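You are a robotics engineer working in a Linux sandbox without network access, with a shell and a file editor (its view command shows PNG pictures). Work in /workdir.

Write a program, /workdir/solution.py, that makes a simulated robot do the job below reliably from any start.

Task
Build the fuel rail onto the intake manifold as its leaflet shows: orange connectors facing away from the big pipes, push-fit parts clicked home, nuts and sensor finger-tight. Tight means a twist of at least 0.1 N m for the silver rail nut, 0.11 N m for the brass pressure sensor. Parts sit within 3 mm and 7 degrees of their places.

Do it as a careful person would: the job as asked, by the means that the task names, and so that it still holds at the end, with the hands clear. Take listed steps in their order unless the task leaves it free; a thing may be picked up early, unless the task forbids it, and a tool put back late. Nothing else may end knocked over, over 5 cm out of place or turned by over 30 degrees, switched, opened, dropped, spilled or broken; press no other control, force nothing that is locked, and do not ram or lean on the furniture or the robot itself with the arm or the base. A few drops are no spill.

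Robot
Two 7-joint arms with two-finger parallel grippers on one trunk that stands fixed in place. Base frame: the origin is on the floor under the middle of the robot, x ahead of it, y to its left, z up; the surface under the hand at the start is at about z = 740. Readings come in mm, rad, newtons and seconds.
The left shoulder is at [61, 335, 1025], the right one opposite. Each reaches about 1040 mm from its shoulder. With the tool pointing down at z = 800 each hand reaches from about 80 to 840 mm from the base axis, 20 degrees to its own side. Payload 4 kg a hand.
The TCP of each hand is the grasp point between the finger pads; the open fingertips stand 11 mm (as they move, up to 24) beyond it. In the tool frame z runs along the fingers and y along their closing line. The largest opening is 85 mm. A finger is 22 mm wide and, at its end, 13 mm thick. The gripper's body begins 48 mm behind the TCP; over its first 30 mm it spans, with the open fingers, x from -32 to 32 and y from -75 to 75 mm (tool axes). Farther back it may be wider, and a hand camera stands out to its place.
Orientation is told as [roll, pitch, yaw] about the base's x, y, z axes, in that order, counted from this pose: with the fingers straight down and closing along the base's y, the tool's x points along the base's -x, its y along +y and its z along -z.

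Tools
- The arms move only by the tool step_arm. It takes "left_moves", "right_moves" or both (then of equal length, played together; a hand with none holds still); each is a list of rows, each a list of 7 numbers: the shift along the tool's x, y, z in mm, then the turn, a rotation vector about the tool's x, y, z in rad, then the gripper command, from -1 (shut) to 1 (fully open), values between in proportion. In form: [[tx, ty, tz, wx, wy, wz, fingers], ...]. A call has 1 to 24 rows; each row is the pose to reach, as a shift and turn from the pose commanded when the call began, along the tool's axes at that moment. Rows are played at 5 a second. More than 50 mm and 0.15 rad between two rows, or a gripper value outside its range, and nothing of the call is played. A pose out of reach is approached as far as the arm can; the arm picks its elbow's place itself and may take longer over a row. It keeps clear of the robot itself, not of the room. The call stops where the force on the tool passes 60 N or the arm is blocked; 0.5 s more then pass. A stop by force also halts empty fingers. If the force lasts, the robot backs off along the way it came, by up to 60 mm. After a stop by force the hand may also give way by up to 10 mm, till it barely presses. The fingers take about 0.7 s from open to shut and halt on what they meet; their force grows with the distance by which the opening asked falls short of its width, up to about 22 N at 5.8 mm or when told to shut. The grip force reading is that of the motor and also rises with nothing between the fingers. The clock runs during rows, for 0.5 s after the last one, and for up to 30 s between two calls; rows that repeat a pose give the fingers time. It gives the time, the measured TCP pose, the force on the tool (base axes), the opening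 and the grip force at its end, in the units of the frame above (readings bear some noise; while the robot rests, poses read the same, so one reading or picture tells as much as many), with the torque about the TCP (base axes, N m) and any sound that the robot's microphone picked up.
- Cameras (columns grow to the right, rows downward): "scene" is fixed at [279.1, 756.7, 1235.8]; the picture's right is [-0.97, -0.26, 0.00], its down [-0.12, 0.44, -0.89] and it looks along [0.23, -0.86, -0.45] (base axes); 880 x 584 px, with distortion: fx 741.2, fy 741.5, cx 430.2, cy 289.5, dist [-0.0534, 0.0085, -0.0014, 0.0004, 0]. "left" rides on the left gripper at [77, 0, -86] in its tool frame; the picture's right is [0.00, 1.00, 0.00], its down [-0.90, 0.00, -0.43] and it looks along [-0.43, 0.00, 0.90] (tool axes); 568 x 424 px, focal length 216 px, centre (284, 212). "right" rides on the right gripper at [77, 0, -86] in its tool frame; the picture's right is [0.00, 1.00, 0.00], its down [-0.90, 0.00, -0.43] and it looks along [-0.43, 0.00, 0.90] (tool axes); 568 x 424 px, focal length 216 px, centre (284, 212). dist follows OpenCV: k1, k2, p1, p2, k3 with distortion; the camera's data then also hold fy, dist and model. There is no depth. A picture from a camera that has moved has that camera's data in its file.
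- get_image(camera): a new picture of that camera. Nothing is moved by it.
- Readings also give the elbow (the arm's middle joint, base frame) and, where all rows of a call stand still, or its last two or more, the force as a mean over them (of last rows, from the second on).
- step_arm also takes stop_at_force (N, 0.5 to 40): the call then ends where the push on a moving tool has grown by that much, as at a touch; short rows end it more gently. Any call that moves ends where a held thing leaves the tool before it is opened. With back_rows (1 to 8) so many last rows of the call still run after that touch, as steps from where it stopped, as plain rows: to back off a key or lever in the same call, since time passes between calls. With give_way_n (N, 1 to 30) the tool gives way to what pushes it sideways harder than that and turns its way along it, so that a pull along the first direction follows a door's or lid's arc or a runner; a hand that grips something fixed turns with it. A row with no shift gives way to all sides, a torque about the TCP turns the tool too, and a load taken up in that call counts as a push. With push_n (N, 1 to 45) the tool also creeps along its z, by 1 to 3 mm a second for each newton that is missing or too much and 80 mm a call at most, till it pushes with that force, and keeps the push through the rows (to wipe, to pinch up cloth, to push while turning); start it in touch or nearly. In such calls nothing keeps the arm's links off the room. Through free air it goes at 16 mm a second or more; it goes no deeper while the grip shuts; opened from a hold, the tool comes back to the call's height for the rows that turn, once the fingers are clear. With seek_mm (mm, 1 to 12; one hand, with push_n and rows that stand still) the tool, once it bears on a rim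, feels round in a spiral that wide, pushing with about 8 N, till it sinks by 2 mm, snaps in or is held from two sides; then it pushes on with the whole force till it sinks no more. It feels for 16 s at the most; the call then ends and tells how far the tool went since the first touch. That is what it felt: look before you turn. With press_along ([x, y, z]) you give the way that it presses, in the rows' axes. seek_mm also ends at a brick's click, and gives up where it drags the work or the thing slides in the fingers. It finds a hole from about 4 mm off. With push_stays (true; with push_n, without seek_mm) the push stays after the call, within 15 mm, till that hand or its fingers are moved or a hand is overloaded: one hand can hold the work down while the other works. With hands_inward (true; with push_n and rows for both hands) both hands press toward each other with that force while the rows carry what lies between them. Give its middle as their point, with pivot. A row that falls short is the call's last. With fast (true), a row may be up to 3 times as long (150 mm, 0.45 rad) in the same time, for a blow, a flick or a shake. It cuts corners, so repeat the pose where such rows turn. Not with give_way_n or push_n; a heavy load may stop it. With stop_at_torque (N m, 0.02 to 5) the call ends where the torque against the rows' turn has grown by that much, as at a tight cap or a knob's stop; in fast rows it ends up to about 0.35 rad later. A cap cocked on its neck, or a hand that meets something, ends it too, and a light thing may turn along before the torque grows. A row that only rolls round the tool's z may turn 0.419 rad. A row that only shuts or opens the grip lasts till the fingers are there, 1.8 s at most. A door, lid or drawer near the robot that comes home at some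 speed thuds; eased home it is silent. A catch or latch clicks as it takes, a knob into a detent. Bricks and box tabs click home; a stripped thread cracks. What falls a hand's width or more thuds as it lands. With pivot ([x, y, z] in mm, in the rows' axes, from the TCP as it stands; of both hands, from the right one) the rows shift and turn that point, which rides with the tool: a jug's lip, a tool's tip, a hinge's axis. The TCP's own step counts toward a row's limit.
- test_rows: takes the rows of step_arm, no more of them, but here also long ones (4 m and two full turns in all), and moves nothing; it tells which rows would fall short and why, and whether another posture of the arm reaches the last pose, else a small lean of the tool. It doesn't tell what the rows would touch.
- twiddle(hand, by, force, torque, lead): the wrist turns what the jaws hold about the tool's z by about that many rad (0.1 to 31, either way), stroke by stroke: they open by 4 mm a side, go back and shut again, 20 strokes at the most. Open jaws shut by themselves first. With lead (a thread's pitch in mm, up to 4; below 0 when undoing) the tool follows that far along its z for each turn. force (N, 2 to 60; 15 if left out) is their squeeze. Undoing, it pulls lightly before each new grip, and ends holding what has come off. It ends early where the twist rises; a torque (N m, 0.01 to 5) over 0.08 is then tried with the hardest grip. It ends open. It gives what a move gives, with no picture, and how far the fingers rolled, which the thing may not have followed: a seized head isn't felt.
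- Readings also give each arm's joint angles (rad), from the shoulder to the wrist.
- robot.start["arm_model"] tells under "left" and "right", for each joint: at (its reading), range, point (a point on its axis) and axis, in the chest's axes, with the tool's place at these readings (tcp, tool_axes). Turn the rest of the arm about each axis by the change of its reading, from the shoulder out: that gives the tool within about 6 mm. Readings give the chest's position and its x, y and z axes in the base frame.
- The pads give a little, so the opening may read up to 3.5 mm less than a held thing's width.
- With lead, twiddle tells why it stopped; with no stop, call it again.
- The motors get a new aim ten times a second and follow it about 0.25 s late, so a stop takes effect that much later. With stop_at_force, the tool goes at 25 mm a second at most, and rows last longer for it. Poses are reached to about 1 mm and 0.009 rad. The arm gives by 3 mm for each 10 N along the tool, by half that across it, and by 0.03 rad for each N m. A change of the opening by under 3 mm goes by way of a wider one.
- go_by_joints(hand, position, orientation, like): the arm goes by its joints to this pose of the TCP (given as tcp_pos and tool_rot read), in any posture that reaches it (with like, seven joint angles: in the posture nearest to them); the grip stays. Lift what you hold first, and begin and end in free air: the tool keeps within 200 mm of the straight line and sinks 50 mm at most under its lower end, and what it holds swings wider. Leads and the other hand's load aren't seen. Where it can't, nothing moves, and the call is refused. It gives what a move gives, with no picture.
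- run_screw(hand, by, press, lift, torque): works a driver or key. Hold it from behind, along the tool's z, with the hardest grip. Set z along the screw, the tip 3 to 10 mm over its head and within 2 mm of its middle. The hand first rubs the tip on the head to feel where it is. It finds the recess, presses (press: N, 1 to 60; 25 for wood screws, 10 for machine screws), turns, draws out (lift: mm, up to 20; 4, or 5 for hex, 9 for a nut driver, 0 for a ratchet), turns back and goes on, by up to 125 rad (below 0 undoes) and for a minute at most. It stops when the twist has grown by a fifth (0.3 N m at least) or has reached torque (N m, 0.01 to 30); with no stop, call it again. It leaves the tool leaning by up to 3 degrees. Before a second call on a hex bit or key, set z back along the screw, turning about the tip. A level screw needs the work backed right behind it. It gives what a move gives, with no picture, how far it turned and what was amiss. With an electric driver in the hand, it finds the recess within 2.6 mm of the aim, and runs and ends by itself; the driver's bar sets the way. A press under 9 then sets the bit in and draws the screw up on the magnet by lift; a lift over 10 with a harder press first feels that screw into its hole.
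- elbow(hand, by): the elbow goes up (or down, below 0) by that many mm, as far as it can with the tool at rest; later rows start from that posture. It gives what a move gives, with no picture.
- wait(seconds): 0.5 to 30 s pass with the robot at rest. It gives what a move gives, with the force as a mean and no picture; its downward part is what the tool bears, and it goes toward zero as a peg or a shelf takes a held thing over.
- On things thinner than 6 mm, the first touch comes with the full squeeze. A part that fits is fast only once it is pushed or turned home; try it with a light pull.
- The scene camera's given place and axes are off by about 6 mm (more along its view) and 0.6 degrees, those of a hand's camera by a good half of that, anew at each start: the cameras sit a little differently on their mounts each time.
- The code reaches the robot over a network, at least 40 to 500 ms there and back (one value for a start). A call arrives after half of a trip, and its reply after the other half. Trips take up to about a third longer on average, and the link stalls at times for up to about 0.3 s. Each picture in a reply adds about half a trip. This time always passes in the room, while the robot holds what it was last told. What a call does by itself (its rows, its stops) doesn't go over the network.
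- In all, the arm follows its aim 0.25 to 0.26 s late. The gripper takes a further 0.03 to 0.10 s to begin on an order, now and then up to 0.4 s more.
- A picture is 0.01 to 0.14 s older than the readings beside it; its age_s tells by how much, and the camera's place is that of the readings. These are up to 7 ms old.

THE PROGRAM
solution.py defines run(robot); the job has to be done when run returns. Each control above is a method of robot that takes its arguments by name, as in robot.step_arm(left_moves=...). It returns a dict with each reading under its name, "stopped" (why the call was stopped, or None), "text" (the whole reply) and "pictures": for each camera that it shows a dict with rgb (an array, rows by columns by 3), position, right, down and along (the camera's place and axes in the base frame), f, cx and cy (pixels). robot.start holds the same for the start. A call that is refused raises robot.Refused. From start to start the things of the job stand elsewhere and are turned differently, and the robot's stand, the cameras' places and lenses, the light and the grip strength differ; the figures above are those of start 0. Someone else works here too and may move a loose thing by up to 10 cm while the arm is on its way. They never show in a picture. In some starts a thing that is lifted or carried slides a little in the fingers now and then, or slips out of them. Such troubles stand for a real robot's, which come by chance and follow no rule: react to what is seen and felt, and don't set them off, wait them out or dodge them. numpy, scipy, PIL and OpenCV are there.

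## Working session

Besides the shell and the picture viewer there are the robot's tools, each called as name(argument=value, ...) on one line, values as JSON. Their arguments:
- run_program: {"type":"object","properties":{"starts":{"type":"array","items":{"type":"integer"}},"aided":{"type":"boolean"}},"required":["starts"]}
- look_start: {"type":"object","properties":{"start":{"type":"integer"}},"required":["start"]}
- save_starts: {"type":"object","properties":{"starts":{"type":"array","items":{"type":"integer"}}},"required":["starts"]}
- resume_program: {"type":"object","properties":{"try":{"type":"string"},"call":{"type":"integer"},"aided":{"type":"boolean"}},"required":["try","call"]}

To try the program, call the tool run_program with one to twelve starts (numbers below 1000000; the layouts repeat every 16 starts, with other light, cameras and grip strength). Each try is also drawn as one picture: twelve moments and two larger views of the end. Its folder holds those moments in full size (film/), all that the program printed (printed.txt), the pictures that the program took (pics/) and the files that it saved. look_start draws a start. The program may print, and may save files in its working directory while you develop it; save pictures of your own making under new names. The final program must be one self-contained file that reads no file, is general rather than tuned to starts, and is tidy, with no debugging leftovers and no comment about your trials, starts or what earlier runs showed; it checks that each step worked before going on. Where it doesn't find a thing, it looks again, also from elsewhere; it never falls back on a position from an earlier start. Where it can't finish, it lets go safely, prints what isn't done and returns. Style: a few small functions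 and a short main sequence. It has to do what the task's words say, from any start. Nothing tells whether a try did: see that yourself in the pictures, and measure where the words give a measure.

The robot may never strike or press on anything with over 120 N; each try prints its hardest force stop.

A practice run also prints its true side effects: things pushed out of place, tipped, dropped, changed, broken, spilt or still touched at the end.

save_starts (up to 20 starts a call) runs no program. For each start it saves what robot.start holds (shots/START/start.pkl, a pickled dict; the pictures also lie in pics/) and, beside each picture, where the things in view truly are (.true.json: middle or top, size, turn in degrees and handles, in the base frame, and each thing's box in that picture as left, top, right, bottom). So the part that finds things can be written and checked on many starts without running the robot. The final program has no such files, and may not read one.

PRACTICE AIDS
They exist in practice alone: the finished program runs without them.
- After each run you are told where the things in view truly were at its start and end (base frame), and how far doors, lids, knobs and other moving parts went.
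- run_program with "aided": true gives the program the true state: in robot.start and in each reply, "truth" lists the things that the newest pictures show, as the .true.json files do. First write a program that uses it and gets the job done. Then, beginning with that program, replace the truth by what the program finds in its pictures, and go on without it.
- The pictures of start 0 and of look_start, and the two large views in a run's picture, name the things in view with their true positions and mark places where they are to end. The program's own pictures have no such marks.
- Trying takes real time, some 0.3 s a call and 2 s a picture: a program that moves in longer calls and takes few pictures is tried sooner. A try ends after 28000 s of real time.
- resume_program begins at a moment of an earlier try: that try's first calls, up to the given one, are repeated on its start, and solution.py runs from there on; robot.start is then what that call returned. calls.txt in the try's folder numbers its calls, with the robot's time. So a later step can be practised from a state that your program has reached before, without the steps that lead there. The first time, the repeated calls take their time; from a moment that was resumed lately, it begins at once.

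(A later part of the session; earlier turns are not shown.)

View /workdir/pics/v.png

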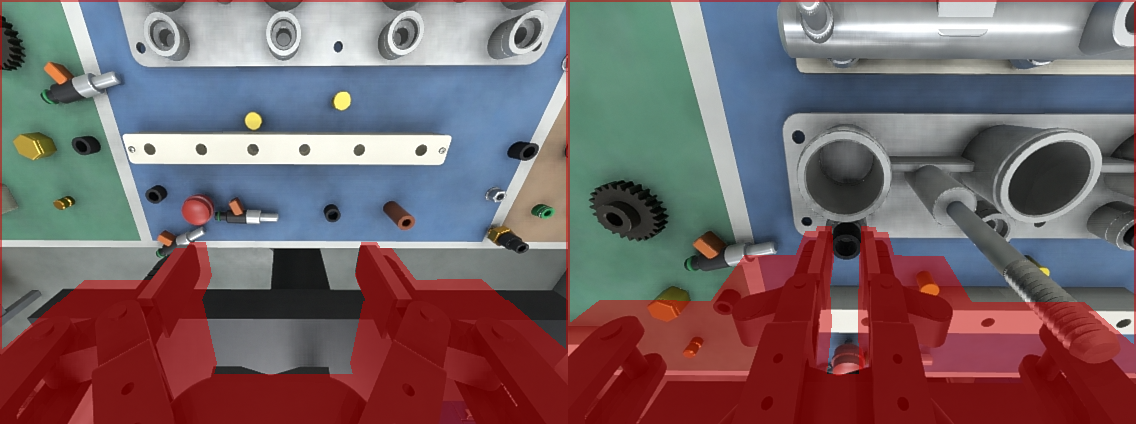

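```bash
cd /workdir && ls && cat src/a_geometry.py src/b_models.py
```

```text
dev
dump.py
lg.sh
pics
runs
shots
show.py
solution.py
src
start0
"""Builds the fuel rail onto the intake manifold, as its leaflet shows.

Lengths are in mm, angles in rad, and a pose is a 4 x 4 matrix in the base frame. Every thing is a
list of rods and boxes, which serves to find it in the hand cameras and to keep the hands off it.
"""
from collections import namedtuple
from itertools import product

import cv2
import numpy as np
from numpy import pi
from numpy.linalg import inv, norm
from scipy.optimize import least_squares
from scipy.spatial.transform import Rotation


class Trouble(Exception):
    """A step did not work out."""


# ---------------------------------------------------------------- poses and solids

Piece = namedtuple("Piece", "pose half is_round bore colour")


def frame(at=(0, 0, 0), turn=(0, 0, 0)):
    pose = np.eye(4)
    pose[:3, :3], pose[:3, 3] = Rotation.from_rotvec(turn).as_matrix(), at
    return pose


def apply(pose, points):
    return np.asarray(points, float) @ pose[:3, :3].T + pose[:3, 3]


def raised(pose, by):
    return frame((0, 0, by)) @ pose


def rotvec(pose):
    return Rotation.from_matrix(pose[:3, :3]).as_rotvec()


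def tilt(pose):
    return np.arccos(np.clip(pose[2, 2], -1, 1))


def wrap(angle):
    return (angle + pi) % (2 * pi) - pi


def rod(colour, radius, low, high, x=0, y=0, bore=0):
    half = np.array([radius, radius, (high - low) / 2])
    return Piece(frame((x, y, (low + high) / 2)), half, True, bore, colour)


def box(colour, at, size, turn=(0, 0, 0)):
    return Piece(frame(at, turn), np.array(size) / 2, False, 0, colour)


def placed(model, pose):
    return [piece._replace(pose=pose @ piece.pose) for piece in model]


def distance(points, pieces):
    """How far each point is from the nearest piece; below 0 inside it."""
    least = np.full(points.shape[:-1], 1e3)
    for piece in pieces:
        local = apply(inv(piece.pose), points)
        out = abs(local) - piece.half
        if piece.is_round:
            out = np.stack([norm(local[..., :2], axis=-1) - piece.half[0], out[..., 2]], -1)
        least = np.minimum(least, norm(np.maximum(out, 0), axis=-1) + np.minimum(out.max(-1), 0))
    return least


def hidden(points, eye, pieces):
    """Which points have a piece between them and the eye."""
    hit = np.zeros(len(points), bool)
    for piece in pieces:
        back, half = inv(piece.pose), piece.half - 0.15
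        start = apply(back, points)
        ray = apply(back, eye) - start + 1e-9
        ends = np.stack([(-half - start) / ray, (half - start) / ray])
        enter, leave = ends.min(0).max(1), ends.max(0).min(1)
        if piece.is_round:
            span = (ray[:, :2] ** 2).sum(1)
            nearest = -(start[:, :2] * ray[:, :2]).sum(1) / span
            chord = nearest ** 2 - ((start[:, :2] ** 2).sum(1) - half[0] ** 2) / span
            chord = np.sqrt(np.maximum(chord, 0))
            enter, leave = np.maximum(enter, nearest - chord), np.minimum(leave, nearest + chord)
        hit |= np.maximum(enter, 0) < np.minimum(leave, 1)
    return hit


def line(start, end):
    """Points along an edge, each with the edge's direction."""
    length = norm(end - start)
    count = int(np.clip(length / 2.3, 2, 40))
    points = start + np.outer((np.arange(count) + 0.5) / count, end - start)
    return np.c_[points, np.tile((end - start) / length, (count, 1))]


def ring(radius, height):
    angle = np.linspace(0, 2 * pi, int(np.clip(radius * 2.7, 20, 40)), endpoint=False)
    c, s = np.cos(angle), np.sin(angle)
    return np.c_[radius * c, radius * s, height + 0 * c, -s, c, 0 * c]


def outline(piece, eye):
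    """The edges of a piece as they would show from the eye."""
    radius, _, half = piece.half
    if piece.is_round:
        x, y, _ = apply(inv(piece.pose), eye)
        edges = [ring(r, z) for r in (radius, piece.bore) if r for z in (-half, half)]
        for angle in np.arctan2(y, x) + np.arccos(min(1, radius / np.hypot(x, y))) * np.array([-1, 1]):
            top = np.array([radius * np.cos(angle), radius * np.sin(angle), half])
            edges.append(line(top * [1, 1, -1], top))
    else:
        edges = [line(np.roll([-1, a, b], k) * piece.half, np.roll([1, a, b], k) * piece.half)
                 for k, a, b in product(range(3), (-1, 1), (-1, 1))]
    edges = np.vstack(edges)
    return np.c_[apply(piece.pose, edges[:, :3]), edges[:, 3:] @ piece.pose[:3, :3].T]


# ---------------------------------------------------------------- the things

# The manifold's and the rail's x runs along them, their y towards the big pipes.
BOSSES, STUDS, NIPPLES, STUD_Y, PORT_X = (-144, -48, 48, 144), (-96, 96), (-152, 152), 34, 38
MANIFOLD = [box("silver", (0, 26, 4), (368, 88, 8)),
            *(rod("silver", 14, 8, 28, x, bore=9.7) for x in BOSSES),
            *(rod("silver", 22, 8, 52, x, 42, bore=18) for x in BOSSES),
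            *(rod("silver", 9.5, 8, 65, x, STUD_Y) for x in STUDS),
            *(rod("silver", 4, 65, 125, x, STUD_Y) for x in STUDS)]
RAIL = [*placed([rod("silver", 10, -167, 167)], frame(turn=(0, pi / 2, 0))),
        *(rod("silver", 10.7, -22, -6, x) for x in BOSSES),
        *(rod("silver", 10, 5, 20, x, bore=5.6) for x in (-PORT_X, PORT_X)),
        *(rod("silver", 3.9, 8, 30, x) for x in NIPPLES),
        *(box("silver", (x, 23, 8), (22, 46, 3.4)) for x in STUDS),
        *(rod("silver", 4.5, 9.5, 9.8, x, STUD_Y) for x in STUDS)]
# The bench's frame lies on its top, under the rack, with x towards the wall.
RACK_HOLES, RACK_TOP = (-85.2, -25.3, 27.8, 77.8, 127.8, 177.8), 27
RACK = [rod("white", 5.5, RACK_TOP - 0.1, RACK_TOP, 0, y) for y in RACK_HOLES]


def hand_model(width):
    """The hand in its tool frame: pads, fingers, knuckles, outer links, body, wrist and camera."""
    tip, side = fingertip(width), width / 2
    pair = [((0, side + 3.5, tip - 19), (22, 7, 38)), ((0, side + 6.5, tip - 24), (21, 13, 38)),
            ((0, side + 14, tip - 52), (38, 32, 30)), ((0, 52, -70), (34, 48, 72))]
    return [*(box("black", np.multiply(at, (1, s, 1)), size) for at, size in pair for s in (-1, 1)),
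            box("black", (0, 0, -70), (60, 80, 50)), rod("black", 47, -340, -95),
            box("black", (72, 0, -150), (80, 48, 130))]


def fingertip(width):
    """How far the fingertips stand beyond the TCP at this opening."""
    return 24 - 0.93 * (57 - np.sqrt(57 ** 2 - (width / 2 - 5) ** 2))
```

```bash
cd /workdir && cat src/c_vision.py src/e_arm.py src/dev_log.py dev/x5.py
```

```text
# ---------------------------------------------------------------- pictures and edges

class View:
    """A hand camera's picture with the place it was taken from."""

    def __init__(self, picture, mount, hand):
        self.told = frame(picture["position"])
        self.told[:3, :3] = np.transpose([picture[key] for key in ("right", "down", "along")])
        self.focal, self.centre = picture["f"], np.array([picture["cx"], picture["cy"]]) - 0.5
        self.rgb, self.hand = picture["rgb"], hand
        self.toned = 16 * np.sqrt(self.rgb.astype(np.float32))
        self.remount(mount)
        self.clear = np.zeros(self.rgb.shape[:2], np.uint8)
        self.clear[2:-50, 2:-2] = 1
        for piece in hand[:8]:
            corners = apply(piece.pose, np.array(list(product((-1, 1), repeat=3))) * (piece.half + 0.6))
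            cv2.fillConvexPoly(self.clear, cv2.convexHull(self.project(corners).round().astype(np.int32)), 0)

    def remount(self, mount):
        self.pose = self.told @ mount
        self.eye = self.pose[:3, 3]

    def project(self, points):
        local = (points - self.eye) @ self.pose[:3, :3]
        return local[..., :2] / np.maximum(local[..., 2:], 5) * self.focal + self.centre


def sample(image, pixels):
    """The image's values at a two-dimensional array of pixels; 0 outside it."""
    return cv2.remap(image, pixels.astype(np.float32), None, cv2.INTER_LINEAR)


def match(view, edges, reach):
    """For each model edge point, the picture's edge within reach: pixel, normal and strength."""
    pixel = view.project(edges[:, :3])
    along = view.project(edges[:, :3] + 0.1 * edges[:, 3:]) - pixel
    normal = along[:, ::-1] * [1, -1] / (norm(along, axis=1)[:, None] + 1e-9)
    steps = np.arange(-reach - 1, reach + 1.01, 0.5)
    profile = sample(view.toned, pixel[:, None] + steps[:, None] * normal[:, None])
    slope, steps = norm(profile[:, 2:] - profile[:, :-2], axis=2), steps[2:-2]
    left, middle, right = slope[:, :-2], slope[:, 1:-1], slope[:, 2:]
    peak = middle * (middle >= left) * (middle >= right)
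    best = np.arange(len(pixel)), (np.sqrt(peak) * np.exp(-0.7 * (steps / reach) ** 2)).argmax(1)
    offset = steps[best[1]] + 0.25 * np.clip(((right - left) / (2 * middle - left - right + 1e-6))[best], -1, 1)
    return pixel + offset[:, None] * normal, normal, np.clip((peak[best] - 4) / 20, 0, 1)


def sightings(model, pose, views, reach, others=()):
    """Per view: the model's visible edge points, in its own frame, and their matches."""
    pieces, found = placed(model, pose), []
    for view in views:
        edges = np.vstack([outline(piece, view.eye) for piece in pieces])
        edges = edges[sample(view.clear, view.project(edges[None, :, :3]))[0] > 0]
        edges = edges[~hidden(edges[:, :3], view.eye, [*pieces, *others])]
        if len(edges) > 5:
            found.append((view, apply(inv(pose), edges[:, :3]), *match(view, edges, reach)))
    return found


def misses(found, pose):
    """By how many pixels the model at this pose misses each matched edge."""
    return np.concatenate([((view.project(apply(pose, points)) - pixel) * normal).sum(1)
                           for view, points, pixel, normal, _ in found])


def refine(model, pose, views, doubt, others=(), reaches=(4, 3, 2, 1.5)):
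    """Fits a pose to the pictures' edges; returns it with the share of edges that agree.

    `doubt` is how far each of its shifts and turns, in the model's own axes, may be off."""
    def moved(x):
        return pose @ frame(*np.reshape(x * doubt, (2, 3)))

    x = np.zeros(6)
    for reach in reaches:
        found = sightings(model, moved(x), views, reach, others)
        if not found:
            return pose, 0
        strength, miss = np.concatenate([f[-1] for f in found]), misses(found, moved(x))
        slopes = np.transpose([misses(found, moved(x + e)) - miss for e in 1e-3 * np.eye(6)]) / 1e-3
        step = np.zeros(6)
        for _ in range(8):
            weighted = slopes.T * strength / (1 + ((miss + slopes @ step) / (0.3 * reach)) ** 2)
            step = -np.linalg.solve(weighted @ slopes + np.eye(6), weighted @ miss + x)
        x = x + step
    return moved(x), np.mean(strength * (abs(miss + slopes @ step) < 0.8))


# ---------------------------------------------------------------- things known by their holes

FLOOR_PLAN = np.dstack(np.mgrid[150:850, -400:600])


def hole_map(views, height, radius):
    """Over FLOOR_PLAN: how much each spot looks like a dark hole in a bright face at this height."""
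    total = count = 0
    for view in views:
        pixels = view.project(np.dstack([FLOOR_PLAN, np.full(FLOOR_PLAN.shape[:2], height)]))
        light, seen = np.log(sample(view.toned.mean(2), pixels) + 10), sample(view.clear, pixels)
        for angle in np.arange(12) * pi / 6:
            outer, inner = (cv2.warpAffine(light, np.c_[np.eye(2), r * np.array([np.cos(angle), np.sin(angle)])],
                                           light.shape[::-1]) for r in (radius + 2, radius - 2))
            total = total + np.clip((outer - inner) / 0.15, -1, 1) * seen / 12
        count = count + seen
    return cv2.GaussianBlur(total / np.maximum(count, 1).astype(np.float32), (0, 0), 1)


def peaks(heat, least):
    tops = (heat == cv2.dilate(heat, np.ones((9, 9)))) & (heat > least)
    return FLOOR_PLAN[tops][np.argsort(-heat[tops])[:60]]


def find_by_holes(groups, views, level, yaws, slack=3):
    """The level pose that best explains groups of holes, each (height, radius, places), and its score."""
    heats = [hole_map(views, level + height, radius) for height, radius, _ in groups]
    turns = np.array([frame(turn=(0, 0, yaw))[:2, :2] for yaw in yaws])
    origins = np.vstack([peaks(heat, 0.3)[:, None] - turns @ place
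                         for heat, (_, _, places) in zip(heats, groups) for place in places])
    if not len(origins):
        return frame(), 0
    score = np.mean([sample(cv2.dilate(heat, np.ones((slack, slack))) + 0.1 * heat,
                            (origins + turns @ place - FLOOR_PLAN[0, 0])[..., ::-1])
                     for heat, (_, _, places) in zip(heats, groups) for place in places], 0)
    best = np.unravel_index(score.argmax(), score.shape)
    return frame((*origins[best], level), (0, 0, yaws[best[1]])), score[best]


def calibrate(views, bench):
    """From views of the rack: the camera's true seat on its mount, and the bench's pose."""
    def settle(x):
        for view in views:
            view.remount(frame(x[:3], x[3:6]))
        return bench @ frame(x[6:9], (0, 0, x[9]))

    holes, found = np.array([(0, y, RACK_TOP) for y in RACK_HOLES]), []
    for view in views:
        spots = peaks(hole_map([view], bench[2, 3] + RACK_TOP, 5.5), 0.55)
        for hole, (spot, index) in product(holes, zip(spots, range(60))):
            if norm(apply(bench, hole)[:2] - spot) < 20:
                pixel = view.project(np.r_[spot, bench[2, 3] + RACK_TOP])
                found.append((view, np.array([hole, hole]), pixel, np.eye(2), np.ones(2)))
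    if len(found) < 12:
        raise Trouble("too little of the rack was seen to calibrate the camera")
    x, doubt = np.zeros(10), np.array([4, 4, 4, 0.007, 0.007, 0.007, 20, 20, 5, 0.1])
    for reach in (2.5, 2, 1.5, 0):
        strength = np.concatenate([f[-1] for f in found])
        x = least_squares(lambda x: np.r_[strength * misses(found, settle(x)), x / doubt], x,
                          loss="soft_l1", f_scale=0.5, x_scale=doubt).x
        found = reach and sightings(RACK, settle(x), views, reach)
    return frame(x[:3], x[3:6]), settle(x)


# ---------------------------------------------------------------- the arms

def tool(at, heading, lean=(0, 0)):
    """A tool pose: fingers down, camera towards `heading`, then the wrist leant towards x and y."""
    return frame(at, (-lean[1], lean[0], 0)) @ frame(turn=(0, 0, heading)) @ frame(turn=(pi, 0, 0))


def tool_terms(pose):
    """The arguments of tool() for this pose, in one row."""
    lean = -pose[:2, 2] * (pi - tilt(pose)) / (norm(pose[:2, 2]) + 1e-12)
    camera = frame(turn=(lean[1], -lean[0], 0))[:3, :3] @ pose[:3, 0]
    return np.r_[pose[:3, 3], np.arctan2(camera[1], camera[0]), lean]


class Arm:
    def __init__(self, robot, side):
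        self.robot, self.side, self.sign = robot, side, 1 if side == "left" else -1
        self.shoulder = np.array([60, 335 * self.sign, 1025])
        self.home = tool((380, 490 * self.sign, 1060), 0)
        self.mount, self.opening = np.eye(4), 85
        self.note(robot.start)

    def note(self, reply):
        def reading(name):
            return reply[f"{self.side}_{name}"]

        self.pose = frame(reading("tcp_pos"))
        turn = Rotation.from_euler("xyz", reading("tool_rot")) * Rotation.from_euler("y", pi)
        self.pose[:3, :3] = turn.as_matrix()
        self.width, self.wrist = reading("gripper_width"), reading("joint angles")[6]
        log_reply(self, reply)  #DEV
        return reply

    def bearing(self, pose):
        x, y, _ = apply(pose, (0, 0, -310)) - self.shoulder
        return np.arctan2(y, x)

    def play(self, poses, **options):
        steps = [inv(self.pose) @ pose for pose in poses]
        rows = [[*map(float, (*step[:3, 3], *rotvec(step), self.opening / 42.5 - 1))] for step in steps]
        return self.note(self.robot.step_arm(**{f"{self.side}_moves": rows}, **options))

    def go(self, *goals, step=45, **options):
        """Moves through the goals in straight lines, turning the way that the wrist allows."""
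        def unwound(pose, middle):
            terms = tool_terms(pose)
            terms[3] = middle + wrap(terms[3] - middle)
            return terms

        def turn(change):
            return abs(change[3]) + norm(change[4:])

        path = [unwound(self.pose, self.bearing(self.pose) - self.sign * self.wrist)]
        for goal in goals:
            start, end = path[-1], unwound(goal, self.bearing(goal))
            count = int(max(norm((end - start)[:3]) / step, turn(end - start) / 0.125)) + 1
            path += list(np.linspace(start, end, count + 1)[1:])
        reply = {"stopped": None}
        while len(path) > 1 and not reply["stopped"]:
            count = int(np.cumprod([turn(terms - path[0]) < 2.2 for terms in path[1:25]]).sum())
            reply = self.play([tool(t[:3], t[3], t[4:]) for t in path[1:count + 1]], **options)
            path = path[count:]
        return reply

    def grip(self, opening):
        self.opening = opening
        self.play([self.pose])

    def look(self):
        picture = self.robot.get_image(camera=self.side)["pictures"][self.side]
        log_view(self, picture)  #DEV
        return View(picture, self.mount, placed(hand_model(self.width), self.pose))


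import pickle, time
LOG=open('log.txt','w',buffering=1); CALLS=[0]; TAG=['']
def log(*a): print(*[np.round(x,2).tolist() if isinstance(x,np.ndarray) else round(float(x),3) if isinstance(x,(float,np.floating)) else x for x in a],file=LOG)
def pstr(T): return '[%.1f %.1f %.1f] tilt %.1f yaw %.1f'%(*T[:3,3],np.degrees(tilt(T)),np.degrees(np.arctan2(T[1,0],T[0,0])))
def log_reply(s,r):
    k=s.side+'_'; CALLS[0]+=1
    ex={a:b for a,b in r.items() if not(a.startswith(('stopped in','left_','right_','chest')) or 'joints allow' in a or a in('text','pictures','truth','t','arm_model')) and b is not None}
    t=tool_terms(s.pose)
    log('  #%d'%(CALLS[0]-2),s.side[0],r['t'],'[%.1f %.1f %.1f] h%.2f'%tuple(t[:4]),'l%.2f,%.2f'%tuple(t[4:]) if norm(t[4:])>.015 else '','w',s.width,'F',r[k+'contact_force'],'Mz',r[k+'moment'][2],ex or '')
def log_view(s,pic):
    CALLS[0]+=1
    pickle.dump(dict(pic=pic,pose=s.pose,w=s.width,mount=s.mount,side=s.side),open('v%04d.pkl'%(CALLS[0]-2),'wb'))
    log('  #%d'%(CALLS[0]-2),'look',s.side[0])
CALIBRATION=[((-30,45,170),0,(0,0)),((0,130,150),-pi/2,(0,0)),((0,-40,150),pi/2,(0,0)),((50,45,170),0,(-0.4,0)),((-45,45,140),0,(0.55,0))]
def run(robot):
    L,R=Arm(robot,'left'),Arm(robot,'right')
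    R.go(R.home); L.go(tool((370,100,1000),0)); v=L.look()
    bench,score=find_by_holes([(RACK_TOP,5.5,[(0,y) for y in RACK_HOLES])],[v],740,np.arange(-.3,.3,.01),5); log('bench',pstr(bench),score)
    for arm,cols in((L,(40,240)),(R,(-190,))):
        vs=[]
        for p,h,l in CALIBRATION:
            arm.go(raised(arm.pose,max(0,900-arm.pose[2,3])),bench@tool(p,h,l)); vs.append(arm.look())
        arm.mount,bench=calibrate(vs,bench); log('mount',arm.mount[:3,3],1000*rotvec(arm.mount),pstr(bench))
        for k,y in enumerate(cols):
            for x in (-115,35,175)[::1-2*k]:
                arm.go(bench@tool((x,y,175),0)); arm.look()
        arm.go(raised(arm.pose,80),arm.home)
```

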